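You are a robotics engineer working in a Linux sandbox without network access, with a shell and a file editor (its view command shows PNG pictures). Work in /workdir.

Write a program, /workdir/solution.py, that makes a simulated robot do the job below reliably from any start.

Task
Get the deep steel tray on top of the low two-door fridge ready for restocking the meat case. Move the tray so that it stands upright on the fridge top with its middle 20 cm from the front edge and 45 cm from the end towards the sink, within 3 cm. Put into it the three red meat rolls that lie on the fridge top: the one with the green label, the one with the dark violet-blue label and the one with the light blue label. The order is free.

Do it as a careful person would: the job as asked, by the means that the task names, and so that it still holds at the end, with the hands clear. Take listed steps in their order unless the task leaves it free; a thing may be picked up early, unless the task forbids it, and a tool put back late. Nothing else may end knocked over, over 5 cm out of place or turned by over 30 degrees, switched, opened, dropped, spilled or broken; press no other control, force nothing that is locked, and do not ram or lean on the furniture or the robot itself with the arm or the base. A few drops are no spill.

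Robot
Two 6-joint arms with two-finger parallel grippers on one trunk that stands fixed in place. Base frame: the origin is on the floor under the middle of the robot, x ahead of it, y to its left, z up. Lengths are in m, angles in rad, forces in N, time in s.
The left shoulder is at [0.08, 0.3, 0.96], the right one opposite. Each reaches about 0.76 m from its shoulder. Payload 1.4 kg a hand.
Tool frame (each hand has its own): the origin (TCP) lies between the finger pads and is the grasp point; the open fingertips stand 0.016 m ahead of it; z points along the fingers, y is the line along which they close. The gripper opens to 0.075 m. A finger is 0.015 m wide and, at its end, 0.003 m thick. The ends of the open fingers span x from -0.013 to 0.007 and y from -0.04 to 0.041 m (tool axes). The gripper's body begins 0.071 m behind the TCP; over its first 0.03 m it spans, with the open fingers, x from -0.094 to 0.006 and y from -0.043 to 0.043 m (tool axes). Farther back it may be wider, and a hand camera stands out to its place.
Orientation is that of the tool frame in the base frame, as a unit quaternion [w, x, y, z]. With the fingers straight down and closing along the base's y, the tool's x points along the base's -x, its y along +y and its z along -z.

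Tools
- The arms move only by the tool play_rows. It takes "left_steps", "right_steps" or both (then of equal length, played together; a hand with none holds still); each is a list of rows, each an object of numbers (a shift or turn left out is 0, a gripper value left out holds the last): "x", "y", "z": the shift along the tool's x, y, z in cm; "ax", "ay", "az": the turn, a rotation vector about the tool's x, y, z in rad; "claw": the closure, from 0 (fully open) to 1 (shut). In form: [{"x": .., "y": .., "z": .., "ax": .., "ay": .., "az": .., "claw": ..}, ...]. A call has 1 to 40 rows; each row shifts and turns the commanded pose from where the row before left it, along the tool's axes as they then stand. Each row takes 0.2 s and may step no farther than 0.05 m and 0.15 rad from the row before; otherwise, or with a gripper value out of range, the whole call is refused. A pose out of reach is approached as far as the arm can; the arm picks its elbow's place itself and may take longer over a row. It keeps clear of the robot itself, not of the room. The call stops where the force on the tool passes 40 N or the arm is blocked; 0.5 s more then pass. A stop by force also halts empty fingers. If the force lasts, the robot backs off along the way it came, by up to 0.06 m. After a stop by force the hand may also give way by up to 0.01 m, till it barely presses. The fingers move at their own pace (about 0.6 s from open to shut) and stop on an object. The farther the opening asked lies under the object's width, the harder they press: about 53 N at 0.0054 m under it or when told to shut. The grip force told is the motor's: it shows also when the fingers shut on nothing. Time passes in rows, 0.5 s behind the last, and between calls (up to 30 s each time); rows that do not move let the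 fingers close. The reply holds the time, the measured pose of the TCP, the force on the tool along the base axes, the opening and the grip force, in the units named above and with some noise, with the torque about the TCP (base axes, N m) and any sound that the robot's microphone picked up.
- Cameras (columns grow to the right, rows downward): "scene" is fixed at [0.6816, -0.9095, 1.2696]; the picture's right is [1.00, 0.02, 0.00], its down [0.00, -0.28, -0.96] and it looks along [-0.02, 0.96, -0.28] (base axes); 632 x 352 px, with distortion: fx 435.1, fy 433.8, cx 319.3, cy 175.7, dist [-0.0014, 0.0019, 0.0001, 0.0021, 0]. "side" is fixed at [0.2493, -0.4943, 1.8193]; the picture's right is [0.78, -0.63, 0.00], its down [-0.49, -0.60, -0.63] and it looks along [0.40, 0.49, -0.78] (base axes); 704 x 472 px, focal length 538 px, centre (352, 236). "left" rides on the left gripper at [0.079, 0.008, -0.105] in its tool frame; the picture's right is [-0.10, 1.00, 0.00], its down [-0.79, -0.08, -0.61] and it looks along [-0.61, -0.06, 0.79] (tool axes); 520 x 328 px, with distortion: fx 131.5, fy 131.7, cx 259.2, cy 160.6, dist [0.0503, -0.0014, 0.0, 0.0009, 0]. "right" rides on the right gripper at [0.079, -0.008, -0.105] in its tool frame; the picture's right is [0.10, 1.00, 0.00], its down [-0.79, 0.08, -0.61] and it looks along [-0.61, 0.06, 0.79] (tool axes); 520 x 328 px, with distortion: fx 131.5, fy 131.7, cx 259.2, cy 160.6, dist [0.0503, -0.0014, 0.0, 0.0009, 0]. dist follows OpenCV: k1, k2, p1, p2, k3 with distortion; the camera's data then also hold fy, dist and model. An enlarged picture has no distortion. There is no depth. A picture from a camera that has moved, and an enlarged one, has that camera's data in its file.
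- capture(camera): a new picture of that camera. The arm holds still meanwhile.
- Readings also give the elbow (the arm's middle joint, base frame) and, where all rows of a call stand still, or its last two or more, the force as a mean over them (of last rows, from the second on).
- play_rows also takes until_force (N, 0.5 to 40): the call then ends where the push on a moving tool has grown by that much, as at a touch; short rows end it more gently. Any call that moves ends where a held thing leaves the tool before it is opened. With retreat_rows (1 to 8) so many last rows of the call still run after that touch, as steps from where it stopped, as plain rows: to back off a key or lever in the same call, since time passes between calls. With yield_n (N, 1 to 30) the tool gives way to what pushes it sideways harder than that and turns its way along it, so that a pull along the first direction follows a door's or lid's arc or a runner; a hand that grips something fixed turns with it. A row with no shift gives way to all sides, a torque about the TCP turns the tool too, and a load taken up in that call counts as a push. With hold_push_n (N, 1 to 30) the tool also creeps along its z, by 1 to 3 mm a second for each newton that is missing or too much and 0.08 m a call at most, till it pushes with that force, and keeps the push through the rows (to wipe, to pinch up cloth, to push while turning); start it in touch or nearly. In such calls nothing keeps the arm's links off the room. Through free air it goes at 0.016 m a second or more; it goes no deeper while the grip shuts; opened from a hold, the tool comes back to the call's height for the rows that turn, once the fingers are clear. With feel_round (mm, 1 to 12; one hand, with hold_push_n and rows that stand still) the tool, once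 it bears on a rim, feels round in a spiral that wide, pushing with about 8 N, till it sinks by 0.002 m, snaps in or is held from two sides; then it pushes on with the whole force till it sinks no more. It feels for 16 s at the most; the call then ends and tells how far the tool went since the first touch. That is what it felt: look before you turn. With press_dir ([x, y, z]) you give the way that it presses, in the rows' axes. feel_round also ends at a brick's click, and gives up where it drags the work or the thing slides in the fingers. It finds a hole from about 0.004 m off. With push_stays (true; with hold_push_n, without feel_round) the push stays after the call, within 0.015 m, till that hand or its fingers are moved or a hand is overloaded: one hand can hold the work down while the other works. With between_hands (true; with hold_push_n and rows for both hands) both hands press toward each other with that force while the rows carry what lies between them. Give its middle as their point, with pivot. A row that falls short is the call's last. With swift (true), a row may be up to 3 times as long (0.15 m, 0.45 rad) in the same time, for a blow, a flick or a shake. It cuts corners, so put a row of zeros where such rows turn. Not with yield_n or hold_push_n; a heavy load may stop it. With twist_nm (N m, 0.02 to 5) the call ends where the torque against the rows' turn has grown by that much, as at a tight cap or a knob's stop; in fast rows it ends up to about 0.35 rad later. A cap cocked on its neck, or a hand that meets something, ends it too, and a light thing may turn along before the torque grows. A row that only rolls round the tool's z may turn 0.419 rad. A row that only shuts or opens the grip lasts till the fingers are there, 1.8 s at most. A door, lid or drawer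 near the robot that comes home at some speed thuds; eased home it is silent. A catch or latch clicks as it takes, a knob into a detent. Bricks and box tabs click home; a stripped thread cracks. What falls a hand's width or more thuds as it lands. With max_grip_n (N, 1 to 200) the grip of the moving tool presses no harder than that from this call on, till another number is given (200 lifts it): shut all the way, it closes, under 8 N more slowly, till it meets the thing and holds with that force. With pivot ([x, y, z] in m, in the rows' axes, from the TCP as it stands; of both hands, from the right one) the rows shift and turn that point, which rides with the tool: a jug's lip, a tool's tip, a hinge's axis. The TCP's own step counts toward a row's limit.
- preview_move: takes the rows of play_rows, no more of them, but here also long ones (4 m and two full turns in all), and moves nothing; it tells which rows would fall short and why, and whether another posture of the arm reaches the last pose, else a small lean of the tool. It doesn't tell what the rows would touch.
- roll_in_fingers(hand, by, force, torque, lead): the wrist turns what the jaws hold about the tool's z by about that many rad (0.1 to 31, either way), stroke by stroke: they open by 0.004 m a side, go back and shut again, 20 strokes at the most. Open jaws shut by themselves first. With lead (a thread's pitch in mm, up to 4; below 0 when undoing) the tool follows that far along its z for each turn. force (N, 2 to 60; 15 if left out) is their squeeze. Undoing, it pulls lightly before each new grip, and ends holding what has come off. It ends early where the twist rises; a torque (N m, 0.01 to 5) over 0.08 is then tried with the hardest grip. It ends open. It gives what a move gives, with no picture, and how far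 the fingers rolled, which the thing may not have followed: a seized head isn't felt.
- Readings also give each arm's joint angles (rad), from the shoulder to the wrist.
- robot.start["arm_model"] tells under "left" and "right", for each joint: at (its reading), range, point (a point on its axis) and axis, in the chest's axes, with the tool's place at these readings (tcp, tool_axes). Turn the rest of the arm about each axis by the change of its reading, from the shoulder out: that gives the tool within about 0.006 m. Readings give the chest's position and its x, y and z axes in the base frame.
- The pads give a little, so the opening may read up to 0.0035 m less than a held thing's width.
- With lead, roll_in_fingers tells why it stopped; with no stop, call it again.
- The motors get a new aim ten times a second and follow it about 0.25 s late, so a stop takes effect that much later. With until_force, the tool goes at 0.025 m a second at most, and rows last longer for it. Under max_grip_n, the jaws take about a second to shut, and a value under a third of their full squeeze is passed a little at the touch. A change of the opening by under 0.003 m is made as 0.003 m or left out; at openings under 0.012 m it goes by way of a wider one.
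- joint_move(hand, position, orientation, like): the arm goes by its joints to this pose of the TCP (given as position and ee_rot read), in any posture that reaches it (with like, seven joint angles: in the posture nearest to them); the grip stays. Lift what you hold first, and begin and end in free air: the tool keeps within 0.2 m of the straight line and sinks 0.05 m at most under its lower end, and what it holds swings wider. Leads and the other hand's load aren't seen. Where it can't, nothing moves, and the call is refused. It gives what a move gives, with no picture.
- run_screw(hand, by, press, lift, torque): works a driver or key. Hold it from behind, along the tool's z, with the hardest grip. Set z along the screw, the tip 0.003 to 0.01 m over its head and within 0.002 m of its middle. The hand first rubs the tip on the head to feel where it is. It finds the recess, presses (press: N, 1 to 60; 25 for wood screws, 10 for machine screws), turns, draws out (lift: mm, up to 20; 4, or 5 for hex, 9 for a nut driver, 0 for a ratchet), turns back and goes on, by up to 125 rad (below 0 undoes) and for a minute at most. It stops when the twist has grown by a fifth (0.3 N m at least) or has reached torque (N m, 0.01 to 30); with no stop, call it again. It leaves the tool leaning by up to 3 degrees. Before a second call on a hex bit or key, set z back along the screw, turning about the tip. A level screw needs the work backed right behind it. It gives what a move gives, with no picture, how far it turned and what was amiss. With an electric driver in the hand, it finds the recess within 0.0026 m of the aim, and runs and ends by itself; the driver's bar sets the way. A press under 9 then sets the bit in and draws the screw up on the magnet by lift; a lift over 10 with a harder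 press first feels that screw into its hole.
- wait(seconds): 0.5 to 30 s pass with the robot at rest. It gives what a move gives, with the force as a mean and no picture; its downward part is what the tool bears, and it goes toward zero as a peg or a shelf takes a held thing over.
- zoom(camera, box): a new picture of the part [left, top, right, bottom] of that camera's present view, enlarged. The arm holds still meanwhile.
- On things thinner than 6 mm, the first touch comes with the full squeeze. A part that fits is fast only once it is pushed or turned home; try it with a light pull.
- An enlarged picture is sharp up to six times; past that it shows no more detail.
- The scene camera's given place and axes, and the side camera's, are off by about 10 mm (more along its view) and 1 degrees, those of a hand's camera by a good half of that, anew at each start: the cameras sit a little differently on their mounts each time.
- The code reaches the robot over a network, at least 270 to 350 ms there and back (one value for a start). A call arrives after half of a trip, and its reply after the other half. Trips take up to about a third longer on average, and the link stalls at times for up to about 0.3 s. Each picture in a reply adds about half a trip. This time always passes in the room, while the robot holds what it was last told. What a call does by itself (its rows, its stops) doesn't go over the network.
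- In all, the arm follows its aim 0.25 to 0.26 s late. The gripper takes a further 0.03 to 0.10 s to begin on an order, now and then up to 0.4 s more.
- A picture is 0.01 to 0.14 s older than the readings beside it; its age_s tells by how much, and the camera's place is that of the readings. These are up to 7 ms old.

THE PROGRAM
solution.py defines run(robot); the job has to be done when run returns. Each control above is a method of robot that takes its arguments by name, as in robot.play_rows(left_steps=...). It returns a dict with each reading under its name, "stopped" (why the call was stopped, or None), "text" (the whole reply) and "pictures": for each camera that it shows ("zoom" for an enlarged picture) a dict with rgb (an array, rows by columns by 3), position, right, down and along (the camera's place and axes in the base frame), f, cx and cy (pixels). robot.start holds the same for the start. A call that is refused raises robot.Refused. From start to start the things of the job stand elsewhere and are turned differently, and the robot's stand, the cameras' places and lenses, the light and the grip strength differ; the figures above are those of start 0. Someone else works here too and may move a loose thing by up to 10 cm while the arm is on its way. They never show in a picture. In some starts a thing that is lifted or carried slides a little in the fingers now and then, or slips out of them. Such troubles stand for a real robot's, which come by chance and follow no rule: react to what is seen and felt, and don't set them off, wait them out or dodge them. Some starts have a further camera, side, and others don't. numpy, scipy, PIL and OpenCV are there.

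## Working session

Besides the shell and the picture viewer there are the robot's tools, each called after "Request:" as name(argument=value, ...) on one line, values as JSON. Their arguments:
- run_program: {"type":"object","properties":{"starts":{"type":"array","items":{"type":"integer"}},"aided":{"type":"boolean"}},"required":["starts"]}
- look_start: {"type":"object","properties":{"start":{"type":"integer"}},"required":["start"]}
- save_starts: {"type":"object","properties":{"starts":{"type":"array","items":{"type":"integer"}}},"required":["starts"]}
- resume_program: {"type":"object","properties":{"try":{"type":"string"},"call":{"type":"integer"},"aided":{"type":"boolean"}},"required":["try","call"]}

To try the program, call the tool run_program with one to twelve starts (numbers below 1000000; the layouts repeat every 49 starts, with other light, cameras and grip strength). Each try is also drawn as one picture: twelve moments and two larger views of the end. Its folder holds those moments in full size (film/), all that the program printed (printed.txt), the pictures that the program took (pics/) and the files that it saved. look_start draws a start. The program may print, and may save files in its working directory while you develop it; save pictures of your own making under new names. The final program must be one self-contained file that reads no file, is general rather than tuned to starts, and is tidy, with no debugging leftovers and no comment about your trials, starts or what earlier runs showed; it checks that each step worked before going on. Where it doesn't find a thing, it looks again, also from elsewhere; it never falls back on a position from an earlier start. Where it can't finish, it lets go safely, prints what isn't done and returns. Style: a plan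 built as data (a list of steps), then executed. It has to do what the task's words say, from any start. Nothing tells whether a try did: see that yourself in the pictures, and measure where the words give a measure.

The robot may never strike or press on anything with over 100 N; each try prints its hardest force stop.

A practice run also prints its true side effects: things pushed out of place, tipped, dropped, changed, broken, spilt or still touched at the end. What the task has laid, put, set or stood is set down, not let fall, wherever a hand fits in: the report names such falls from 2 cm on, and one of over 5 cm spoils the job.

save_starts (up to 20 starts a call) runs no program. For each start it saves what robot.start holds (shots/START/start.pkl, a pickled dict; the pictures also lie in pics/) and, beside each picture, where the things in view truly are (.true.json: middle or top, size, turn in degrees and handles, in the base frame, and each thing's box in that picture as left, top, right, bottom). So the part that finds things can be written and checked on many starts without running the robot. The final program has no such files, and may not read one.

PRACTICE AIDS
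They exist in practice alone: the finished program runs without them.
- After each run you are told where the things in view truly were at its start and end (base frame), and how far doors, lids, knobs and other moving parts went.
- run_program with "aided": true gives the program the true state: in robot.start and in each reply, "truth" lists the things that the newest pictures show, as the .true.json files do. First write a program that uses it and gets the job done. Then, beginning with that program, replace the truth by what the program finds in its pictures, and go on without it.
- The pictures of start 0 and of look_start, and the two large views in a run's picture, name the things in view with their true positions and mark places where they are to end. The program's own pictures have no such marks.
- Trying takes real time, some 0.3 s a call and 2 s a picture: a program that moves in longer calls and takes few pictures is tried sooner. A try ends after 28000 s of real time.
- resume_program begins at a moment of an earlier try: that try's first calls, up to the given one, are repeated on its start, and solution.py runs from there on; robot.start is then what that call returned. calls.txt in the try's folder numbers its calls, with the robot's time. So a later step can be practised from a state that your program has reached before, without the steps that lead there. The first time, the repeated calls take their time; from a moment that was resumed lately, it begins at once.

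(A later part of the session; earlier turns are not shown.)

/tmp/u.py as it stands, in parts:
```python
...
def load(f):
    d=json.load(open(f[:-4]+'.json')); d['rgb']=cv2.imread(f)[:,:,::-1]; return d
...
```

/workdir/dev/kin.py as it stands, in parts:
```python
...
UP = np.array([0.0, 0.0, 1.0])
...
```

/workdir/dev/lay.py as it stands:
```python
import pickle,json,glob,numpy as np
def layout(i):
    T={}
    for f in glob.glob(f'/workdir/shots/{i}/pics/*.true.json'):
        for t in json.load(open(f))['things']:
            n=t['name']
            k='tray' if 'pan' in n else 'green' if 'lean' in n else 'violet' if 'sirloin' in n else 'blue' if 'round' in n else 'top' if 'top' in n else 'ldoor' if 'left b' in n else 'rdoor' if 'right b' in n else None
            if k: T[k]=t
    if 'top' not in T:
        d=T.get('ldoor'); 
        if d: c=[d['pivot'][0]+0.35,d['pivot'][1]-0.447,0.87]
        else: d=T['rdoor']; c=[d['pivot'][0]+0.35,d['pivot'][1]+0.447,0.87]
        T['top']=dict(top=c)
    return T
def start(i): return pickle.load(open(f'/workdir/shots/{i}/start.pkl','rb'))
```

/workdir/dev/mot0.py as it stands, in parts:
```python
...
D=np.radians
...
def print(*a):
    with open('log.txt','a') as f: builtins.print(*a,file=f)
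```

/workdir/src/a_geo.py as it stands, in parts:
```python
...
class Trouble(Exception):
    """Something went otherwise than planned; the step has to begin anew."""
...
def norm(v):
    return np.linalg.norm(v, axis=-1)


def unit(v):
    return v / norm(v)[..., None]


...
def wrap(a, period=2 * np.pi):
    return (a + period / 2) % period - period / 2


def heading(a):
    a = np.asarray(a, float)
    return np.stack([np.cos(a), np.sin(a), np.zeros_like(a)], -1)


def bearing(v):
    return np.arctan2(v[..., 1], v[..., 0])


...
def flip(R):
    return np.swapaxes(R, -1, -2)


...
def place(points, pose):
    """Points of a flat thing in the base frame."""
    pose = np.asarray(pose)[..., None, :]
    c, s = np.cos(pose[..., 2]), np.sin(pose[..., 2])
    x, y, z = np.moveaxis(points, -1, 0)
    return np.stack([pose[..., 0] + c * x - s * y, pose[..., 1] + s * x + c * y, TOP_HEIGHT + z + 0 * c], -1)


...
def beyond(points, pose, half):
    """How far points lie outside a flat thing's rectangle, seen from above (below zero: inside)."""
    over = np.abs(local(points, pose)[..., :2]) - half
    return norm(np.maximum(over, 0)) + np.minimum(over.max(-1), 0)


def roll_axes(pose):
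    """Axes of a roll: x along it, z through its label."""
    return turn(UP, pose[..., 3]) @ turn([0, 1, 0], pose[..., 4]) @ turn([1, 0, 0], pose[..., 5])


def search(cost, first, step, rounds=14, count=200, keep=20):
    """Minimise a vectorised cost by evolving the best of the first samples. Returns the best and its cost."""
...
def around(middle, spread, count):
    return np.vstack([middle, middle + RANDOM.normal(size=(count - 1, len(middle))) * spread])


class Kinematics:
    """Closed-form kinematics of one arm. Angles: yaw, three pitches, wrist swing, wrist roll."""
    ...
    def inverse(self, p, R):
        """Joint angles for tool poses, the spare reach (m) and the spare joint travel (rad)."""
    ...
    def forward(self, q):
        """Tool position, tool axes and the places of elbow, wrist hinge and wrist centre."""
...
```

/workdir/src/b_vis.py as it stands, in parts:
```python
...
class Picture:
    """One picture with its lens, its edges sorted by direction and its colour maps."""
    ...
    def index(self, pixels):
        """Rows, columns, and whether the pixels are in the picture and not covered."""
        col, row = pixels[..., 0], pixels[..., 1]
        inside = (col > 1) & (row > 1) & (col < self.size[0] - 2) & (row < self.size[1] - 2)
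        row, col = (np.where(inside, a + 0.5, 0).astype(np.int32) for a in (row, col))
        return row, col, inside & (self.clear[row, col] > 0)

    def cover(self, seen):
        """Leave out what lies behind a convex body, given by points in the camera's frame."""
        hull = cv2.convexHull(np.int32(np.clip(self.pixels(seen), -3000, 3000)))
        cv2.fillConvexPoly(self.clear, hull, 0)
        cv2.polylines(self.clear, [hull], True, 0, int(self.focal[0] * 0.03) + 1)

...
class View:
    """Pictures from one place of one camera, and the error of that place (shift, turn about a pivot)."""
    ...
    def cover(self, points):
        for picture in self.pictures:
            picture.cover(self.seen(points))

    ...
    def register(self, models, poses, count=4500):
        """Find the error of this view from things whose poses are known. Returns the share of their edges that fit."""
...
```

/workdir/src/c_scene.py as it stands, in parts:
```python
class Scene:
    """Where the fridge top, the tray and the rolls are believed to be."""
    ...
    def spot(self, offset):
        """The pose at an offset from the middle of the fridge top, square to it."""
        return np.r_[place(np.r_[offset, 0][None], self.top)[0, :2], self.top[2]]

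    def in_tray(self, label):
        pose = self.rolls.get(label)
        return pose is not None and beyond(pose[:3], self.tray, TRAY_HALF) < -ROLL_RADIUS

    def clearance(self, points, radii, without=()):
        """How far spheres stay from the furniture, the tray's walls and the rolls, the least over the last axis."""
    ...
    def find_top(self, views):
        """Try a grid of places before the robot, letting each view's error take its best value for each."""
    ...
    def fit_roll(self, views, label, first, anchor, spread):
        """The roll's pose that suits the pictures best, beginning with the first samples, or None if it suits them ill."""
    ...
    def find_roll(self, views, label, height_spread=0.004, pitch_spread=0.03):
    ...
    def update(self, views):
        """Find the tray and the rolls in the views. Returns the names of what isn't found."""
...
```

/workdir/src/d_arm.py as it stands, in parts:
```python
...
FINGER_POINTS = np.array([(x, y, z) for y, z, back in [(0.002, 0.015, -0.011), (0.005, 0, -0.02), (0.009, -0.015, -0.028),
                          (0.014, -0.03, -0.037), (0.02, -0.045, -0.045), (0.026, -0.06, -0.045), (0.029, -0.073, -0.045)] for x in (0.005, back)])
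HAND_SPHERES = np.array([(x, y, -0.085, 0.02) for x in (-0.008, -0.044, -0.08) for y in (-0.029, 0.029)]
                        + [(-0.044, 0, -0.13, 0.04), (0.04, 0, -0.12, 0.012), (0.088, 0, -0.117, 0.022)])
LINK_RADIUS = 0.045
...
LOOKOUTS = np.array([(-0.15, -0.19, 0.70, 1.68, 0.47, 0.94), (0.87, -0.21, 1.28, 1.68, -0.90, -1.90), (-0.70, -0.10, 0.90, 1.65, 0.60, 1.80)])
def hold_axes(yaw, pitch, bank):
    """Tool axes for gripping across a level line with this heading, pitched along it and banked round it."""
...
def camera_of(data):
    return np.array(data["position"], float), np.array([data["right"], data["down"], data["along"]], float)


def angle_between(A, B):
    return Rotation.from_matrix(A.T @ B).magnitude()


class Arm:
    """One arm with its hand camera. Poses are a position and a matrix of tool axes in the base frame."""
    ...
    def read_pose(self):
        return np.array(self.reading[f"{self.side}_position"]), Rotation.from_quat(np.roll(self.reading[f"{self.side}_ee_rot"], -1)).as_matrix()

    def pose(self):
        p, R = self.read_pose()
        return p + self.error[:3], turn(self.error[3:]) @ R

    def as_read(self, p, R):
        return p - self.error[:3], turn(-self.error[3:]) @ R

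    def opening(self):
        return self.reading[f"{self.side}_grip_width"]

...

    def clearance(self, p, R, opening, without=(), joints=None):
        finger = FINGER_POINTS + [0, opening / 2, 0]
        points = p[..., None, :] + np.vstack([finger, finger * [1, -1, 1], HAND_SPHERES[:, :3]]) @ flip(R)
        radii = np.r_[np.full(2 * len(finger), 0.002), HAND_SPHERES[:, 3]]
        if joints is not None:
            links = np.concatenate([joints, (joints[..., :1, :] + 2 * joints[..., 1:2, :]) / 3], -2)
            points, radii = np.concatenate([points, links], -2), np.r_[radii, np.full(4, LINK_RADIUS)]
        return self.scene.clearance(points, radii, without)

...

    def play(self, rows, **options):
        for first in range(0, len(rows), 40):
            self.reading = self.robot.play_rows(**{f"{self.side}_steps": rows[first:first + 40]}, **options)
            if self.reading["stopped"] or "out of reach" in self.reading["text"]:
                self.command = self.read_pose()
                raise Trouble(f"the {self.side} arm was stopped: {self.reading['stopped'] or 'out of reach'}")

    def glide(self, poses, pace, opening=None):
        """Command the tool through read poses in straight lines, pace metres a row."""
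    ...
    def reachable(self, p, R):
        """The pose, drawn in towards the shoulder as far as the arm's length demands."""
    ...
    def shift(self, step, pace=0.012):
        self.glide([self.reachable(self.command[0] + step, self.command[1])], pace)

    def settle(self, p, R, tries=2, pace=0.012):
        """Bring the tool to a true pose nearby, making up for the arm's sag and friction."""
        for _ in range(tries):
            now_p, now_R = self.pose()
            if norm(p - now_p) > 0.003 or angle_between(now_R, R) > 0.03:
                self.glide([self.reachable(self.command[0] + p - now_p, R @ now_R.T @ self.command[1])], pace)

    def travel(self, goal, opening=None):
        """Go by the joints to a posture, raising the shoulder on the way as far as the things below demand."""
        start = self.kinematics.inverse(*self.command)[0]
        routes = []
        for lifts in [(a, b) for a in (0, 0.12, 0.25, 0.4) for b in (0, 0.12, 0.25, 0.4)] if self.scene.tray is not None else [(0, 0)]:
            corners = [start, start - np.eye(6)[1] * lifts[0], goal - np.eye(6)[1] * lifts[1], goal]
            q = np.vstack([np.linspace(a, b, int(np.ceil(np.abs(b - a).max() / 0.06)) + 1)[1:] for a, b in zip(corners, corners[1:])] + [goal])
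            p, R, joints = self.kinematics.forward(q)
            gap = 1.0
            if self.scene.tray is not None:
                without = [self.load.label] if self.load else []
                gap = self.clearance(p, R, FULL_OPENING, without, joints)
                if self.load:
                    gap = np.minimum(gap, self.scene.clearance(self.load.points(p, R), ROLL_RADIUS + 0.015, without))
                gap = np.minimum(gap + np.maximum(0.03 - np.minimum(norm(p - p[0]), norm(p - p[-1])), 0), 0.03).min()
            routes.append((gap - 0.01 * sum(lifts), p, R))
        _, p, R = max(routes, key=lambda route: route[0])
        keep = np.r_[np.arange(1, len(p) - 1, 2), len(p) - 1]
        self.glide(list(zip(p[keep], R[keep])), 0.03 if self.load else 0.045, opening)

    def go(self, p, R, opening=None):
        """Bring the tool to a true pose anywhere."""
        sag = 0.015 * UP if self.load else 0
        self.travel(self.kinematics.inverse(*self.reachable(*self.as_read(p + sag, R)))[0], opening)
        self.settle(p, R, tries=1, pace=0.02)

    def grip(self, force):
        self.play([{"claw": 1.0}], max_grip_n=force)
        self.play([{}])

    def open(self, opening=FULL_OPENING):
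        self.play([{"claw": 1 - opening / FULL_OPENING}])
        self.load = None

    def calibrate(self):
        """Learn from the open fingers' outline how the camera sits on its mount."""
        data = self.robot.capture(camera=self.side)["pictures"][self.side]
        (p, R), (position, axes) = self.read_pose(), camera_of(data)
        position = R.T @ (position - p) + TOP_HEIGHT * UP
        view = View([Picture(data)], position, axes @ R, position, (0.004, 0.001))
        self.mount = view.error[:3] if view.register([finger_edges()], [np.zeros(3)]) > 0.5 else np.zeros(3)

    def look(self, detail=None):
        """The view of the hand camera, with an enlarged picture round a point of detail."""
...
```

View /workdir/start0/pics/000_side.png

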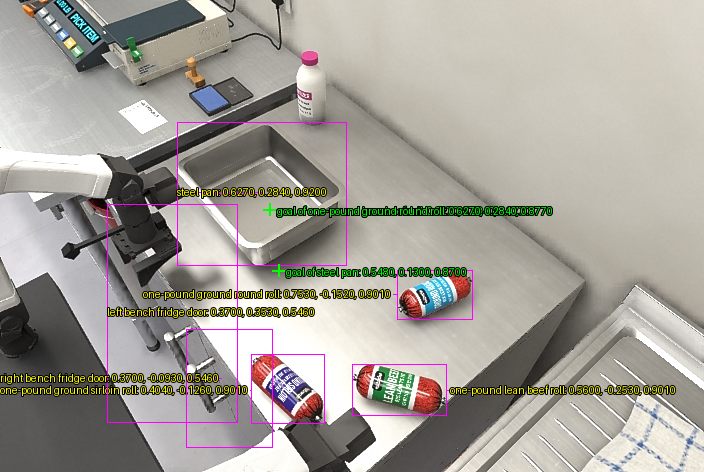

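View /workdir/start0/pics/000_scene.png

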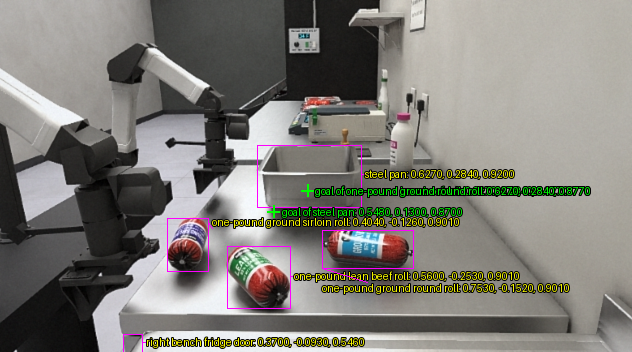

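```bash
cd /workdir && cat dev/e3.py; echo ------; cat dev/e4.py | head -60; echo -----; cat runs/008_start35/log.txt runs/008_start35/printed.txt 2>/dev/null | cut -c1-200 | head -60; python3 - <<'E'
import sys; sys.path.insert(0,'dev')
from lay import *
exec(open('src/a_geo.py').read())
s=start(0)
for h in('left','right'):
    K=Kinematics(s['arm_model'][h],np.array(s['chest position']))
    print(K.base,K.lead,K.links,K.tool,K.low,K.high)
print(s['text'])
E
```

```text
MODE='force'
def run(robot):
    np.set_printoptions(precision=4,suppress=True)
    R=Arm(robot,'right');K=R.K
    T=truth(robot)
    R.line([*R.pose()[0][:2],1.02]);R.claw(1,max_grip_n=20)
    for it in range(3):
        c=np.array(T['blue']['centre']); yaw=D(T['blue']['yaw'])
        az=np.arctan2(*(c-K.base)[1::-1]); out=heading(az); u=heading(yaw); 
        if u@out<0: u=-u
        r=np.linalg.norm((c-K.base)[:2])
        n=np.cross(UP,u); n=n*np.sign(n@out)
        best=None
        for a in np.arange(-0.05,0.041,0.005):
          for b in (0,0.004,0.008,0.012):
            if b>0.013*abs(n@out)+1e-4: continue
            tip=c+u*a+n*b+[0,0,np.sqrt(0.031**2-b*b)]
            az=np.arctan2(*(tip-K.base)[1::-1])
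            for th in range(50,80,3):
                sg=1 if (np.array(T['green']['centre'])-c)@heading(az+np.pi/2)<0 else -1
                Q=hold_axes(az-sg*np.pi/2,0,D(th)*sg); P=tip-Q[:,2]*0.016+[0,0,0.003]
                for _ in range(2):
                    q,sp,tr=K.inverse(P,Q); Q=hold_axes(q[0]-sg*np.pi/2,0,D(th)*sg); P=tip-Q[:,2]*0.016+[0,0,0.003]
                if K.inverse(P+[0,0,0.02],Q)[1]>0.002:
                    cost=abs((tip-c)@np.cross(UP,out))*0.5-a*(u@out)-2*b+th*0.0003
                    if best is None or cost<best[0]: best=(cost,a,b,th,P,Q)
        _,a,b,th,P,Q=best
        print('stroke',it,'r',round(r,3),'rel',round(np.degrees(np.arccos(u@out))),'theta',th,'a,b',round(a,3),b)
        H=P+[0,0,0.02]
        if it==0: R.swing(H+[0,0,0.06]-out*0.03,Q)
        R.swing(H,Q);R.line(H,Q);R.say('hover',H,Q)
        d=0.055+0.04*(u@out)**2
        if MODE=='pos':
            R.line(P-[0,0,0.045]-out*0.012,Q,step=0.012);R.say('press',P,Q);truth(robot)
            R.line(R.pose()[0]-out*d,step=0.01)
        else:
            R.line(P-[0,0,0.01],Q,step=0.012);R.say('touch',P,Q);truth(robot)
            R.line(R.pose()[0]-out*d,step=0.005,hold_push_n=8,press_dir=list(map(float,R.pose()[1].T@-UP)))
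        R.say('drag',P-out*d,Q);truth(robot)
        R.line(R.pose()[0]+[0,0,0.1]);R.say('up');T=truth(robot)
------
def proj(p,X):
    d=np.asarray(X)-p['position']; z=d@p['along']
    xy=np.stack([d@p['right']/z,d@p['down']/z],-1); r2=(xy**2).sum(-1,keepdims=True)
    k=p.get('dist',[0,0]);xy=xy*(1+k[0]*r2+k[1]*r2*r2)
    return xy*[p['f'],p.get('fy',p['f'])]+[p['cx'],p['cy']]
def run(robot):
    import pickle
    A={h:Arm(robot,h) for h in ('left','right')}
    for h,sg in (('left',1),('right',-1)):
        a=A[h];a.line([*a.pose()[0][:2],1.02])
        P,Q,_=a.K.forward(np.array([-0.7*sg,-0.1,0.9,1.65,0.6*sg,1.8*sg]));a.swing(P,Q);a.say(h,P,Q)
    out={'r':a.r,'pics':{}}
    T=truth(robot)
    for c in robot.start['pictures']:
        p=robot.capture(camera=c)['pictures'][c];out['pics'][c]=p
        if c in A:
            H,W=p['rgb'].shape[:2]
            for name,X in (('tray',[np.array(T['tray']['centre'])+[x,y,0.05] for x in(-.2,.2) for y in(-.22,.22)]),('rolls',[[x,y,.9] for x in(.28,.93) for y in(-.45,.1)])):
                if (name=='tray')!=(c=='left'): continue
                u=proj(p,X);b=np.r_[u.min(0),u.max(0)].clip(0,[W,H,W,H]).astype(int).tolist()
                out['pics'][c+'_zoom']=robot.zoom(camera=c,box=b)['pictures']['zoom']
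    pickle.dump(out,open('data.pkl','wb'))
-----
      blue:[0.822, -0.301, 0.901],-83.0,0
stroke 0 r 0.762 rel 83 theta 74 a,b -0.0 0.012
hover t=15.1 p=[ 0.82   -0.2988  0.9521] err [ 1.4 -0.  -4.9] [ 0.1 -0.   0. ] F=[6.8, -0.1, 0.1] w=0.0 g=8.5
touch t=16.6 p=[ 0.8192 -0.2998  0.9309] err [ 0.6 -1.  -6.1] [ 0.  -0.7 -0.1] F=[15.1, -0.1, -0.5] w=0.0 g=8.6
      blue:[0.822, -0.301, 0.901],-83.0,0
   ! the right wrist leant on something, up to 9 N
drag t=20.3 p=[ 0.7705 -0.3009  0.9239] err [  7.6  -2.2 -13.1] [ 0.  -4.8 -0.6] F=[12.3, -1.3, 1.2] w=0.0 g=8.5
      blue:[0.808, -0.303, 0.901],-83.0,26
   ! the right wrist leant on something, up to 13 N
up t=22.4 p=[ 0.7693 -0.301   0.9768] F=[-1.8, 0.6, -1.8] w=0.0 g=8.7
      blue:[0.808, -0.303, 0.901],-83.0,26
stroke 1 r 0.748 rel 83 theta 68 a,b -0.0 0.012
hover t=26.5 p=[ 0.8057 -0.3004  0.9614] err [0.6 0.3 2.8] [-0.1 -0.4  0.2] F=[4.3, 0.3, 1.9] w=0.0 g=8.6
touch t=28.0 p=[ 0.805  -0.3009  0.9323] err [-0.1 -0.2 -6.3] [-0.3  0.  -0.2] F=[8.5, -0.5, 1.0] w=0.0 g=8.1
      blue:[0.808, -0.303, 0.901],-83.0,26
drag t=31.6 p=[ 0.7597 -0.3026  0.9156] err [ 10.2  -2.1 -23. ] [ 0.  -5.2 -0.7] F=[7.0, -1.3, 1.5] w=0.0 g=8.9
      blue:[0.795, -0.304, 0.901],-83.0,51
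up t=33.7 p=[ 0.7587 -0.3012  0.9676] F=[3.4, -0.1, -4.0] w=0.0 g=8.4
      blue:[0.795, -0.304, 0.901],-83.0,51
stroke 2 r 0.735 rel 83 theta 62 a,b -0.0 0.012
hover t=38.1 p=[ 0.7938 -0.3013  0.963 ] err [1.  0.4 2.9] [-0.3 -0.3  0.3] F=[-1.2, -0.8, 0.6] w=0.0 g=8.3
touch t=39.5 p=[ 0.7965 -0.3027  0.9333] err [ 3.7 -1.  -6.8] [ 0.  -1.1  0. ] F=[2.7, -0.2, 1.3] w=0.0 g=8.3
      blue:[0.795, -0.304, 0.901],-83.0,51
drag t=43.1 p=[ 0.7525 -0.3066  0.928 ] err [ 15.3  -5.2 -12.1] [-0.1 -6.9 -0.9] F=[2.7, -0.9, 2.3] w=0.0 g=9.1
      blue:[0.773, -0.307, 0.902],-83.0,92
up t=45.2 p=[ 0.7496 -0.3046  0.9649] F=[-0.7, -0.7, -3.9] w=0.0 g=8.1
      blue:[0.767, -0.308, 0.901],-83.0,103
[0.0599 0.3001 0.9599] 0.020000249998437525 [0.26402479 0.25223967 0.07395406] [ 4.39628464e-02 -8.36462984e-05  1.66362029e-01] [-3.01918136 -1.5358902   0.         -1.29597103 -1.53583754 -2.05927402] [2.58332864 2.0594898  2.81448392 1.77580897 1.53594246 2.05970598]
[ 0.0599 -0.2999  0.9599] 0.020000249998437525 [0.26404895 0.2522024  0.07407373] [ 4.39868013e-02 -2.74751334e-05  1.66214591e-01] [-2.58311939 -1.53574931  0.         -1.29587376 -1.53595706 -2.05962058] [3.01939061 2.05963069 2.8142339  1.77590624 1.53582294 2.05935942]
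clock: 0.0
left_position: [0.3073, 0.2979, 0.8854]
left_ee_rot: [0.005, 0.004, 1.0, -0.003]
left_contact_force: [-0.4, 0.4, 1.1]
left_moment: [0.01, 0.04, 0.0]
left_grip_width: 0.0751
left_grip_force: 0.0
left_joint angles: [0.005, 0.136, 0.0, 2.063, 0.934, 1.566, -0.003]
left_elbow: [0.1161, 0.3002, 1.2221]
right_position: [0.3029, -0.2984, 0.8846]
right_ee_rot: [-0.005, -0.005, 1.0, 0.002]
right_contact_force: [0.2, -0.5, 0.3]
right_moment: [0.01, 0.02, 0.03]
right_grip_width: 0.0751
right_grip_force: 0.1
right_joint angles: [0.005, 0.14, 0.0, 2.066, 0.946, 1.566, -0.005]
right_elbow: [0.1169, -0.3002, 1.2211]
chest position: [-0.0001, 0.0001, 0.9599]
chest axes: [[1.0, 0.0, 0.0], [0.0, 1.0, 0.0], [0.0, 0.0, 1.0]]
```

```bash
cd /workdir && python3 - <<'E'
s=open('src/d_arm.py').read()
a=s.index("    def clearance(self, p, R, opening")
b=s.index("    def play(self")
s=s[:a]+'''    def clearance(self, p, R, opening, joints, without=(), between=None):
        """How far hand and arm stay from the things, except for the fingers from what is to lie between them."""
        finger = FINGER_POINTS + [0, opening / 2, 0]
        fingers, hand = (p[..., None, :] + points @ flip(R) for points in (np.vstack([finger, finger * [1, -1, 1]]), HAND_SPHERES[:, :3]))
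        body = np.concatenate([hand, joints, (joints[..., :1, :] + 2 * joints[..., 1:2, :]) / 3], -2)
        return np.minimum(self.scene.clearance(fingers, 0.002, (*without, between)),
                          self.scene.clearance(body, np.r_[HAND_SPHERES[:, 3], np.full(4, LINK_RADIUS)], without))

    def strain(self, points, R, opening, without=(), between=None):
        """The cost of tool poses along a way (the first axis), from the spare reach, joint travel and clearance."""
        q, reach, travel = self.kinematics.inverse(*self.as_read(points, R + np.zeros(points.shape)[..., None]))
        gap = self.clearance(points, R, opening, self.kinematics.forward(q)[2], without, between)
        return shortfall(reach.min(0), 0.003, 0.02) + shortfall(0.1 * travel.min(0), 0.008, 0.02) + shortfall(gap.min(0), 0.002, 0.02)

'''+s[b:]
s=s.replace("gap = self.clearance(p, R, FULL_OPENING, without, joints)","gap = self.clearance(p, R, FULL_OPENING, joints, without)")
s=s.replace('''def angle_between(A, B):''','''def shortfall(value, least, ample):
    """A cost that is small where a margin is less than ample, and 1 or more where it is a millimetre under the least."""
    return np.maximum(ample - value, 0) ** 2 / ample + 1000 * np.maximum(least - value, 0)


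def angle_between(A, B):''')
open('src/d_arm.py','w').write(s)
E
cat > src/e_job.py <<'E'

# ---------------------------------------------------------------- planning

ROLL_HEIGHT = TOP_HEIGHT + ROLL_RADIUS
ROLL_FORCE, TRAY_FORCE, TRAY_OPENING = 30, 200, 0.055
ROLL_CORE = np.array([[-0.06], [0.0], [0.06]])

# Tool positions from the hover to the touch, the tool's axes, and the chosen values that they follow from.
Way = namedtuple("Way", "points axes values")


class Load:
    """A roll in the fingers. Its grip is the tool's pitch, and how far its middle lies along it and beyond the TCP."""

    def __init__(self, label, grip):
        self.label, self.grip = label, grip

    def points(self, p, R):
        pitch, along, depth = self.grip
        return p[..., None, :] + ((along + ROLL_CORE) * [-np.cos(pitch), 0, np.sin(pitch)] + depth * np.array([np.sin(pitch), 0, np.cos(pitch)])) @ flip(R)


def choose(cost, bounds, earlier=None):
    """The cheapest values within the bounds, rather near the earlier ones, or None where none will do."""
    low, high = np.transpose(bounds)

    def bounded(values):
        change = 0 if earlier is None else 0.05 * norm((values - earlier) / (high - low))
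        return cost(*np.clip(values, low, high).T) + change + 0.01 * norm((values - np.clip(values, low, high)) / (high - low))

    first = RANDOM.uniform(low, high, (2400, len(low)))
    starts = [search(bounded, part, (high - low) / 5, rounds=8, count=100)[0] for part in np.array_split(first, 3)]
    starts += [] if earlier is None else [earlier]
    best, least = search(bounded, np.vstack([around(start, (high - low) / 40, 60) for start in starts]), (high - low) / 15, rounds=16, count=120)
    return np.clip(best, low, high) if least < 1 else None


def way_down(p, R, lift=0.035):
    near = p - 0.04 * R[..., 2]
    return np.stack([near + np.multiply.outer(lift, UP), near + np.multiply.outer(lift / 2, UP), near, p])


def roll_way(middle, yaw, bank, grip, lift=0.035):
    """The way down to where the hand holds a level roll with this middle and heading."""
    pitch, along, depth = (np.asarray(value) for value in grip)
    R = hold_axes(yaw, pitch, bank)
    return way_down(middle - along[..., None] * heading(yaw) - depth[..., None] * hold_axes(yaw, 0, bank)[..., 2], R, lift), R


def roll_core(middle, yaw):
    return middle[..., None, :] + ROLL_CORE * heading(yaw)[..., None, :]


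def snap(angle, base, period):
    return angle - wrap(angle - base, period)


class IntoTray:
    """Places for a roll in the tray: side by side, from its ends inwards."""
    bounds = [(-0.05, 0.05), (-0.11, 0.11), (0, 0.06), (-4, 4), (-0.7, 0.7)]

    def __init__(self, scene):
        self.scene = scene

    def way(self, grip, x, y, rise, yaw, bank):
        middle = place(np.stack([x, y, TRAY_FLOOR + ROLL_RADIUS + rise], -1), self.scene.tray).reshape(np.shape(x) + (3,))
        return (*roll_way(middle, yaw, bank, grip, TRAY_HEIGHT - 0.01 - rise), roll_core(middle, yaw))

    def cost(self, core, x, y, rise, yaw, bank):
        return 0.7 * (0.11 - np.abs(y)) + 0.2 * np.abs(x) + 5 * rise + 0.2 * np.sin(yaw - self.scene.tray[2]) ** 2


class BesideTray:
    """Places for a roll on the fridge top where the left hand reaches it and the tray doesn't pass."""
    bounds = [(-0.1, 0.25), (-0.25, 0.1), (-4, 4), (-0.7, 0.7)]

    def __init__(self, scene):
        self.scene = scene

    def way(self, grip, x, y, yaw, bank):
        middle = np.stack([x, y, 0 * x], -1) + [*(self.scene.loading_spot()[:2] - [0.04, 0.30]), ROLL_HEIGHT]
        return (*roll_way(middle, yaw, bank, grip), roll_core(middle, yaw))

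    def cost(self, core, x, y, yaw, bank):
        room = self.scene.sweep_gap(core, self.scene.loading_spot())
        edge = -beyond(core, self.scene.top, TOP_HALF).max(-1)
        return np.hypot(x, y) + 0.04 * np.sin(yaw - 0.7) ** 2 + shortfall(room, 0.02, 0.06) + shortfall(edge, 0.035, 0.06)


def put_cost(arm, label, target, grip, values):
    points, R, core = target.way(grip, *values)
    gap = arm.scene.clearance(core + (points - points[-1])[..., None, :], ROLL_RADIUS, ("top", label)).min(0)
    return arm.strain(points, R, FULL_OPENING, [label]) + shortfall(gap, 0.002, 0.015) + 0.02 * values[-1] ** 2 + target.cost(core, *values)


def plan_put(arm, target, earlier=None):
    """The way to set the held roll down."""
    label, grip = arm.load.label, arm.load.grip
    values = choose(lambda *values: put_cost(arm, label, target, grip, values), target.bounds, earlier)
    return None if values is None else Way(*target.way(grip, *values)[:2], values)


def plan_pick(arm, label, target, earlier=None):
    """The way to grip a roll so that it can be set down at the target or, with no target, dragged nearer."""
    roll = arm.scene.rolls[label]

    def way(pitch, along, depth, yaw, bank, *_):
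        return roll_way(roll[:3], snap(yaw, roll[3], np.pi), bank, (pitch, along, depth))

    def cost(pitch, along, depth, yaw, bank, *put):
        own = arm.strain(*way(pitch, along, depth, yaw, bank), FULL_OPENING, between=label) + 0.02 * (pitch ** 2 + bank ** 2) + np.abs(depth)
        return own + (np.abs(along) + put_cost(arm, label, target, (pitch, along, depth), put) if target else 0.3 * np.abs(along))

    off_middle = 0.02 if target else 0.05
    values = choose(cost, [(-0.9, 0.9), (-off_middle, off_middle), (-0.004, 0.006), (-4, 4), (-0.8, 0.8)] + (target.bounds if target else []), earlier)
    return None if values is None else Way(*way(*values), values)


def plan_stroke(arm, label, earlier=None):
    """The way to set the shut fingers on a roll's back, to roll it nearer."""
    roll = arm.scene.rolls[label]
    outward, axis, across = arm.outward(roll[:3]), heading(roll[3]), heading(roll[3] + np.pi / 2)

    def way(along, behind, yaw, pitch, bank):
        R = hold_axes(yaw, pitch, bank)
        tip = roll[:3] + np.multiply.outer(along, axis) + ROLL_RADIUS * (np.multiply.outer(np.sin(behind), across * np.sign(across @ outward)) + np.multiply.outer(np.cos(behind), UP))
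        return tip - 0.014 * R[..., 2] + np.multiply.outer([0.06, 0.04, 0.02, 0], UP + 0 * tip) - np.multiply.outer([0.04, 0.02, 0, 0], outward + 0 * tip), R

    def cost(along, behind, yaw, pitch, bank):
        points, R = way(along, behind, yaw, pitch, bank)
        end = points[-1:] - 0.05 * outward - 0.01 * UP
        return arm.strain(np.concatenate([points, end]), R, 0, between=label) + 0.3 * np.abs(along) - 0.05 * behind + 0.01 * (pitch ** 2 + bank ** 2)

    values = choose(cost, [(-0.045, 0.045), (0, 0.45), (-4, 4), (-0.6, 0.6), (-1.35, 1.35)], earlier)
    return None if values is None else Way(*way(*values), values)


def plan_slide(arm, goal, earlier=None):
    """The way to grip the tray's rim, near the line along which its middle is to go."""
    tray = arm.scene.tray
    step = np.r_[goal[:2] - tray[:2], 0]

    def way(wall, along, yaw, pitch, bank, _):
        wall = snap(wall, 0, np.pi / 2)
        outward, sideways = heading(wall), heading(wall + np.pi / 2)
        half = np.r_[TRAY_HALF, 0]
        rim = outward * (half - FLANGE / 2) + np.asarray(along)[..., None] * sideways * (half - TRAY_CORNER - 0.015) + (TRAY_HEIGHT - 0.006) * UP
        R = hold_axes(snap(yaw, tray[2] + wall + np.pi / 2, np.pi), pitch, bank)
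        return way_down(place(rim, tray).reshape(rim.shape), R, 0.02), R

    def cost(wall, along, yaw, pitch, bank, share):
        points, R = way(wall, along, yaw, pitch, bank, share)
        end = (points + share[:, None] * step)[2:]
        lever = points[-1] - [*tray[:2], 0]
        return (arm.strain(points, R, TRAY_OPENING, between="tray") + arm.strain(end, R, TRAY_OPENING, ["tray", *LABELS]) + 0.02 * pitch ** 2 + 0.06 * bank ** 2
                + 0.6 * np.abs(np.cross(lever, unit(step))[:, 2]) - 0.05 * lever @ unit(step) + 0.3 * (1 - share))

    values = choose(cost, [(-3.9, 3.9), (-1, 1), (-4, 4), (-0.7, 0.7), (-0.55, 0.55), (0.3, 1)], earlier)
    return None if values is None else Way(*way(*values), values)


# ---------------------------------------------------------------- the job

class Job:
    def __init__(self, robot):
        self.robot, self.scene = robot, Scene()
        self.arms = self.left, self.right = Arm(robot, "left", self.scene), Arm(robot, "right", self.scene)
        self.missing = ["the fridge top"]

    def look_round(self, lookout):
        views = []
        for arm in self.arms:
            arm.error = np.zeros(6)
            arm.rise()
            arm.travel(lookout * [arm.mirror, 1, 1, 1, arm.mirror, arm.mirror], FULL_OPENING if arm.mount is None else 0)
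            if arm.mount is None:
                arm.calibrate()
                arm.grip(ROLL_FORCE)
            views.append(arm.look(np.array([0.6, 0.23 * arm.mirror, TOP_HEIGHT])))
        return views

    def survey(self):
        """Find everything anew, from further lookouts where something is missing."""
        views = []
        for lookout in LOOKOUTS:
            views += self.look_round(lookout)
            if self.scene.top is None:
                data = self.robot.start["pictures"]["scene"]
                self.scene.top = self.scene.find_top(views + [View([Picture(data)], *camera_of(data), camera_of(data)[0], (0.01, 0.015))])
            if self.scene.top is not None:
                self.missing = self.scene.update(views)
            if not self.missing:
                break

    def check_roll(self, arm, label):
        """Look at the roll from nearby. It lies level on the top, so any other height or slope is the arm's error."""
        view = arm.look()
        view.register([TOP_EDGES, TRAY_EDGES], [self.scene.top, self.scene.tray], 1500)
        roll = self.scene.find_roll([view], label, 0.006, 0.04)
        if roll is None:
            raise Trouble(f"the roll with the {label} label isn't where it was")
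        arm.error = view.error + np.r_[0, 0, ROLL_HEIGHT - roll[2], 0, 0, 0]
        self.scene.rolls[label] = np.r_[roll[:2], ROLL_HEIGHT, roll[3], 0, roll[5]]

    def check_tray(self, arm):
        """Look at the tray from nearby, and at how the roll sits in the fingers."""
        view = arm.look()
        if arm.load:
            self.check_load(arm, view)
        view.spread = np.array([0.05, 0.05, 0.007, 0.045, 0.045, 0.07])
        if view.register([TRAY_EDGES], [self.scene.tray], 9000) < 0.3:
            raise Trouble("the tray isn't where it was")
        arm.error = view.error * [0, 0, 1, 1, 1, 1]
        self.scene.shift_tray(-view.error[:2])

    def check_load(self, arm, view):
        load, (p, R) = arm.load, arm.read_pose()
        back, middle, front = load.points(p, R)
        expected = np.r_[middle, bearing(front - back), -np.arcsin(unit(front - back)[2]), 0]
        spread = np.array([0.008, 0.008, 0.006, 0.05, 0.15, 9])
        first = around(expected, np.minimum(spread, 1), 600)
        first[::2, 3:5] = first[::2, 3:5] * [1, -1] + [np.pi, 0]
        roll = self.scene.fit_roll([view], load.label, first, expected, spread * [1, 1, 1, 999, 9, 1])
        if roll is not None:
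            axis, middle = R.T @ roll_axes(roll)[:, 0], R.T @ (roll[:3] - p)
            pitch = np.arctan(-axis[2] / axis[0])
            load.grip = pitch, middle @ [-np.cos(pitch), 0, np.sin(pitch)], middle @ [np.sin(pitch), 0, np.cos(pitch)]
        ball = unit(RANDOM.normal(size=(60, 1, 3))) * ROLL_RADIUS
        view.cover((load.points(p, R) + ball).reshape(-1, 3))

    def home_in(self, arm, way, plan, check, opening=None):
        """Hover over the work and look, until what is seen no longer changes the way down. Returns that way."""
        for _ in range(4):
            if way is None:
                break
            arm.go(way.points[0], way.axes, opening)
            check()
            way = plan(way.values)
            if way and norm(way.points[0] - arm.pose()[0]) < 0.02 and angle_between(way.axes, arm.pose()[1]) < 0.2:
                return way
        raise Trouble(f"the {arm.side} hand finds no way down")

    def take(self, arm, label, target, way):
        way = self.home_in(arm, way, partial(plan_pick, arm, label, target), partial(self.check_roll, arm, label), FULL_OPENING)
        arm.descend(way, 0.012)
        arm.grip(ROLL_FORCE)
        if not 0.05 < arm.opening() < 0.069:
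            raise Trouble(f"the {arm.side} hand didn't get the roll")
        arm.load = Load(label, way.values[:3])
        return way

    def put(self, arm, target, way):
        def check():
            self.check_tray(arm) if isinstance(target, IntoTray) else self.check_load(arm, arm.look())

        way = self.home_in(arm, way, partial(plan_put, arm, target), check)
        arm.descend(way, 0.025)
        arm.shift(-0.02 * UP, 0.006)
        arm.open()
        arm.ascend(way)

    def move_roll(self, label):
        """Lay a roll into the tray or, where no hand can, bring it nearer."""
        if label not in self.scene.rolls:
            raise Trouble(f"the roll with the {label} label isn't to be seen")
        into, beside = IntoTray(self.scene), BesideTray(self.scene)
        for arm, target in [(self.left, into), (self.right, beside), (self.left, beside), (self.right, None)]:
            way = plan_pick(arm, label, target)
            if way is None:
                continue
            way = self.take(arm, label, target, way)
            if target:
                arm.ascend(way)
                self.put(arm, target, plan_put(arm, target, way.values[5:]))
            else:
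                arm.slide(-0.1 * arm.outward(way.points[-1]))
                arm.open()
                arm.ascend(way)
            return
        self.stroke(self.right, label)

    def stroke(self, arm, label):
        way = self.home_in(arm, plan_stroke(arm, label), partial(plan_stroke, arm, label), partial(self.check_roll, arm, label), 0)
        arm.descend(way, 0.02)
        inward = -arm.outward(way.points[-1])
        arm.shift(0.01 * inward - 0.025 * UP, 0.006)
        arm.shift(0.06 * inward, 0.008)
        arm.shift(0.06 * UP)

    def move_tray(self, goal):
        """Slide the tray by its rim, after clearing its path."""
        scene = self.scene
        for label, roll in scene.rolls.items():
            if not scene.in_tray(label) and scene.sweep_gap(roll_core(roll[:3], roll[3]), goal) < 0.008:
                return self.move_roll(label)
        arm = self.left
        way = self.home_in(arm, plan_slide(arm, goal), partial(plan_slide, arm, goal), partial(self.check_tray, arm), TRAY_OPENING)
        arm.descend(way, 0.012)
        arm.grip(TRAY_FORCE)
        if not 0.004 < arm.opening() < 0.025:
            raise Trouble(f"the {arm.side} hand didn't get the tray's rim")
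        step = way.values[-1] * (goal - scene.tray)[:2]
        arm.slide(np.r_[step, 0])
        scene.shift_tray(step)
        arm.open(TRAY_OPENING)
        arm.ascend(way)

    def let_go(self):
        """Set down what a hand still holds, and open the fingers."""
        for arm in self.arms:
            if arm.load and arm.opening() > 0.05:
                arm.rise()
                target = BesideTray(self.scene)
                self.put(arm, target, plan_put(arm, target))
            arm.open()


Step = namedtuple("Step", "aim done act tries")


def make_plan(job):
    scene = job.scene

    def tray_at(spot, tolerance):
        return norm((scene.tray - spot)[:2]) < tolerance

    def loaded():
        return all(map(scene.in_tray, LABELS))

    order = sorted(LABELS, key=lambda label: norm(scene.rolls[label][:2] - scene.loading_spot()[:2] + [0.2, 0.3]) if label in scene.rolls else 9)
    return [Step("bringing the tray within easy reach", lambda: loaded() or tray_at(scene.loading_spot(), 0.035), lambda: job.move_tray(scene.loading_spot()), 7),
            *[Step(f"putting the roll with the {label} label into the tray", partial(scene.in_tray, label), partial(job.move_roll, label), 12) for label in order],
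            Step("setting the tray at its place", lambda: tray_at(scene.spot(GOAL), 0.012), lambda: job.move_tray(scene.spot(GOAL)), 7)]


def run(robot):
    job = Job(robot)
    job.survey()
    if job.scene.tray is None:
        return print("Nothing is done: can't find", job.missing[0])
    plan = make_plan(job)
    tries = {step: step.tries for step in plan}
    while step := next((step for step in plan if tries[step] and not step.done()), None):
        tries[step] -= 1
        try:
            step.act()
        except (Trouble, robot.Refused) as trouble:
            print(f"While {step.aim}: {trouble}")
            job.let_go()
        job.survey()
    undone = [step.aim for step in plan[1:] if not step.done()]
    print("Not done: " + "; ".join(undone) if undone else "The tray is at its place with the three rolls in it.")
E
python3 - <<'E'
s=open('/workdir/src/c_scene.py').read()
s=s.replace('''    def in_tray(self, label):''','''    def loading_spot(self):
        """Where the left hand reaches all of the tray's floor: at the front edge, before its shoulder."""
        return self.spot([0.14 - TOP_HALF[0], min(0.30 - self.top[1], 0.27)])

    def sweep_gap(self, cores, goal):
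        """How far rolls, given by points of their axes, stay from the tray on its straight way to a goal."""
        path = np.linspace(self.tray, [*goal[:2], self.tray[2]], 8)
        return np.min([beyond(cores, pose, TRAY_HALF - FLANGE) for pose in path], (0, -1)) - ROLL_RADIUS

    def shift_tray(self, step):
        for label in filter(self.in_tray, LABELS):
            self.rolls[label][:2] += step
        self.tray = self.tray + [*step, 0]

    def in_tray(self, label):''')
open('/workdir/src/c_scene.py','w').write(s)
s=open('/workdir/src/d_arm.py').read()
s=s.replace('''    def grip(self, force):''','''    def descend(self, way, tolerance):
        """Follow a way down, and make sure that nothing holds the hand up."""
        for p in way.points[[0, 2]]:
            self.settle(p, way.axes, tries=1)
        self.settle(way.points[-1], way.axes, pace=0.008)
        if norm(self.pose()[0] - way.points[-1]) > tolerance:
            raise Trouble(f"something is in the {self.side} hand's way")

    def ascend(self, way):
        """Go up from here as the way came down."""
        sag = 0.015 * UP if self.load else 0
        start = self.read_pose()[0] + sag - way.points[-1]
        self.glide([self.reachable(start + p, self.command[1]) for p in way.points[[2, 0]]], 0.012)

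    def rise(self):
        """Lift the fingers clear of the tray's rim."""
        height = TOP_HEIGHT + TRAY_HEIGHT + (0.07 if self.load else 0.04) - self.read_pose()[0][2]
        if height > 0.01:
            self.shift(height * UP, 0.025)

    def slide(self, step):
        """Move what is held along the top, and ease off."""
        goal = self.read_pose()[0] + step
        for _ in range(3):
            rest = (goal - self.read_pose()[0]) * [1, 1, 0]
            if norm(rest) > 0.003:
                self.shift(rest, 0.01)
        self.shift((self.read_pose()[0] - self.command[0]) * [1, 1, 0])

    def grip(self, force):''')
open('/workdir/src/d_arm.py','w').write(s)
E
cat > dev/t2.py <<'E'
import sys,time; sys.path.insert(0,'/workdir/dev')
from lay import *
for f in('a_geo','b_vis','c_scene','d_arm','e_job'): exec(compile(open(f'/workdir/src/{f}.py').read(),f,'exec'))
np.set_printoptions(precision=3,suppress=True,linewidth=170)
NAME={'green':'green','violet-blue':'violet','light blue':'blue'}
class Rb: start=start(0)
def one(i):
    T=layout(i);J=Job(Rb);S=J.scene;t=time.time()
    S.top=np.r_[T['top']['top'][:2],0];S.tray=np.r_[T['tray']['centre'][:2],0]
    S.rolls={l:np.r_[T[n]['centre'],np.radians(T[n]['yaw']),0,0] for l,n in NAME.items()}
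    out=f'{i:2d} '
    def slide(goal):
        w=plan_slide(J.left,goal);S.shift_tray((goal-S.tray)[:2])
        return 'NOSLIDE ' if w is None else f'T(w{np.degrees(snap(w.values[0],0,np.pi/2))%360:.0f} p{w.values[3]*57:.0f} b{w.values[4]*57:.0f} f{w.values[5]:.1f}) '
    out+=''.join('BLOCK ' for l,r in S.rolls.items() if S.sweep_gap(roll_core(r[:3],r[3]),S.loading_spot())<.008)
    out+=slide(S.loading_spot())
    for st in make_plan(J)[1:4]:
        l=st.act.args[0];out+=l[0]+':'
        for k in range(7):
            if S.in_tray(l): break
            into,beside=IntoTray(S),BesideTray(S);r=S.rolls[l]
            for arm,target in[(J.left,into),(J.right,beside),(J.left,beside),(J.right,None)]:
                w=plan_pick(arm,l,target)
                if w is None: continue
                v=w.values
                if target:
                    c=target.way(v[:3],*v[5:])[2];S.rolls[l]=np.r_[c[1],bearing(c[2]-c[0]),0,0]
                    out+=f"{'I' if target is into else 'B'+arm.side[0]}(p{v[0]*57:.0f} a{v[1]*1e3:.0f} b{v[4]*57:.0f}>{v[5]*100:.0f},{v[6]*100:.0f} b{v[-1]*57:.0f}{' RISE' if target is into and v[7]>.005 else ''}) "
                else: out+=f'D(p{v[0]*57:.0f} a{v[1]*1e3:.0f} b{v[4]*57:.0f}) ';r[:3]-=.09*arm.outward(r[:3])
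                break
            else:
                w=plan_stroke(J.right,l);out+='S ' if w else 'NOSTROKE ';r[:3]-=.018*J.right.outward(r[:3])
    out+=slide(S.spot(GOAL))
    print(out,f'{time.time()-t:.0f}s',flush=True)
if __name__=='__main__':
    from multiprocessing import Pool
    Pool(2).map(one,[int(a) for a in sys.argv[1:]] or range(49),1)
E
export OMP_NUM_THREADS=1 OPENBLAS_NUM_THREADS=1; python3 dev/t2.py 0 5 14 24 26 35 37 44
```

```text
 0 T(w180 p1 b13 f1.0) v:I(p28 a-15 b9>2,-5 b6) g:Br(p35 a-0 b-0>0,-0 b-1) I(p14 a12 b-11>1,9 b18 RISE) l:Br(p51 a18 b26>0,0 b-1) I(p24 a-0 b-12>0,2 b-12 RISE) T(w90 p15 b1 f1.0)  6s
 5 T(w180 p-0 b-11 f1.0) v:I(p34 a0 b-25>1,8 b-7 RISE) g:Br(p37 a-16 b-12>0,-0 b-2) I(p16 a-1 b-8>1,-8 b-9) l:S S S D(p51 a50 b-4) Br(p46 a0 b-0>0,-0 b0) I(p15 a12 b12>-1,-1 b5 RISE) T(w90 p15 b3 f1.0)  18s
14 T(w180 p-3 b-8 f1.0) v:I(p32 a-16 b-4>2,-7 b-0) g:Br(p47 a-0 b-7>0,0 b0) I(p19 a-20 b-9>1,8 b11) l:S S S D(p51 a50 b-4) Br(p45 a0 b-0>0,0 b0) I(p21 a-12 b-10>-0,1 b12 RISE) T(w90 p15 b3 f1.0)  17s
24 T(w180 p5 b-8 f1.0) v:I(p31 a-20 b-11>2,6 b-13) g:Br(p34 a-1 b-17>0,0 b-11) I(p15 a2 b-9>1,-9 b-33 RISE) l:S S S S S S Br(p51 a-0 b29>9,-3 b3) T(w90 p15 b2 f1.0)  22s
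26 BLOCK T(w180 p1 b-16 f1.0) v:I(p13 a-0 b-9>-1,5 b27) g:I(p31 a-2 b24>2,-9 b2 RISE) l:S S S S S S Br(p49 a-8 b-27>7,1 b-12) T(w90 p17 b2 f1.0)  20s
37 T(w180 p-2 b7 f1.0) v:I(p15 a10 b20>1,8 b6) g:Br(p29 a0 b-0>-0,-0 b-0) I(p12 a2 b11>1,-9 b-16) l:D(p51 a50 b-27) Br(p50 a-0 b-3>0,0 b1) I(p16 a7 b-11>-0,-1 b4 RISE) T(w90 p15 b-2 f1.0)  7s
35 T(w180 p2 b-17 f1.0) v:I(p3 a3 b-24>-3,4 b-22 RISE) g:Br(p34 a0 b-3>-0,0 b-0) I(p27 a-7 b-13>1,-9 b-6 RISE) l:S S S S S S S T(w90 p23 b-2 f1.0)  22s
44 T(w180 p5 b22 f1.0) v:I(p29 a-12 b1>2,8 b0) g:Br(p29 a-0 b-0>-0,0 b-0) I(p23 a9 b-14>1,-4 b3 RISE) l:S S D(p51 a50 b-28) Br(p48 a1 b0>-0,-0 b-2) I(p26 a8 b-15>1,3 b-3 RISE) T(w90 p17 b1 f1.0)  12s
```

```bash
cd /workdir && export OMP_NUM_THREADS=1 OPENBLAS_NUM_THREADS=1; python3 -c "import scipy,sys;print(scipy.__version__,sys.version)"; cat > dev/t3.py <<'E'
import sys; sys.argv=sys.argv[:1]
exec(open('/workdir/dev/t2.py').read().split('def one')[0])
from scipy.optimize import differential_evolution
old=choose
def c_old(cost,bounds):
    v=old(cost,bounds); return 9 if v is None else cost(*v[:,None])[0]
def c_de(strategy,pop,it,rec):
    def f(cost,bounds):
        return differential_evolution(lambda v:cost(*v),bounds,strategy=strategy,popsize=pop,maxiter=it,recombination=rec,vectorized=True,updating='deferred',polish=False,tol=1e-3).fun
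    return f
def c_new(cr,rounds,count):
  def f(cost,bounds):
    low,high=np.transpose(bounds);n=len(low)
    pool=RANDOM.uniform(low,high,(10*count,n));costs=np.concatenate([cost(*p.T) for p in np.array_split(pool,4)])
    for k in range(rounds):
        best=np.argsort(costs)[:int(count*(1-0.7*k/rounds))];pool,costs=pool[best],costs[best];m=len(pool)
        a,b=pool[RANDOM.integers(m,size=(2,m))];lead=pool[RANDOM.integers(m//6,size=m)]
        t=pool+RANDOM.uniform(0.3,0.9,(m,1))*(lead-pool+a-b)
        t=np.clip(np.where(RANDOM.random((m,n))<RANDOM.uniform(*cr,(m,1)),t,pool),low,high)
        c=cost(*t.T);w=c<costs;pool[w],costs[w]=t[w],c[w]
    return costs.min()
  return f
M={'old':c_old,'best1':c_de('best1bin',10,100,.7),'ctb':c_de('currenttobest1bin',10,100,.8),'rtb':c_de('randtobest1bin',10,100,.8),'new':c_new((.3,1),100,150),'new2':c_new((.6,1),100,150)}
for i in (0,5,24,26,35):
    T=layout(i);J=Job(Rb);S=J.scene
    S.top=np.r_[T['top']['top'][:2],0];S.tray=S.loading_spot()
    S.rolls={l:np.r_[T[n]['centre'],np.radians(T[n]['yaw']),0,0] for l,n in NAME.items()}
    if i in(5,24): S.rolls['green']=np.r_[S.tray[:2]+[0,.09],.905,0,0,0];S.rolls['light blue']=np.r_[S.tray[:2]+[0,-.09],.905,0,0,0]
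    def choose(cost,bounds,e=None):
        s=''
        for k,f in M.items():
            t=time.time();r=[min(9,f(cost,bounds)) for _ in range(3)];s+=f'{k} {np.array(r)} {(time.time()-t)/3:.1f}s '
        print(i,s,flush=True)
    plan_pick(J.left,'violet-blue',IntoTray(S))
E
python3 dev/t3.py
```

```text
1.16.1 3.13.15 (main, Aug  5 2026, 12:25:43) [GCC 15.3.0]
0 old [0.058 0.104 0.084] 0.6s best1 [0.06  0.082 0.065] 1.1s ctb [0.058 0.069 0.055] 1.1s rtb [0.055 0.058 0.071] 1.0s new [0.054 0.061 0.054] 1.1s new2 [0.055 0.055 0.054] 1.1s 
5 old [0.348 0.328 0.37 ] 0.7s best1 [0.159 0.563 0.201] 1.1s ctb [0.226 0.16  0.564] 1.0s rtb [0.177 0.158 0.158] 1.0s new [0.227 0.253 0.244] 1.0s new2 [0.232 0.145 0.144] 1.1s 
24 old [0.208 0.18  0.207] 0.7s best1 [0.14  0.151 0.144] 1.1s ctb [0.132 0.132 0.13 ] 1.1s rtb [0.13  0.127 0.135] 1.2s new [0.126 0.126 0.126] 1.3s new2 [0.126 0.126 0.126] 1.2s 
26 old [0.112 0.131 0.113] 0.7s best1 [0.077 0.067 0.061] 1.2s ctb [0.064 0.076 0.06 ] 1.3s rtb [0.06  0.058 0.06 ] 1.3s new [0.062 0.072 0.058] 1.4s new2 [0.059 0.057 0.057] 1.4s 
35 old [0.222 0.2   0.16 ] 0.8s best1 [0.099 0.141 0.093] 1.3s ctb [0.196 0.126 0.206] 1.3s rtb [0.088 0.102 0.111] 1.3s new [0.179 0.188 0.184] 1.4s new2 [0.169 0.233 0.091] 1.4s 
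```

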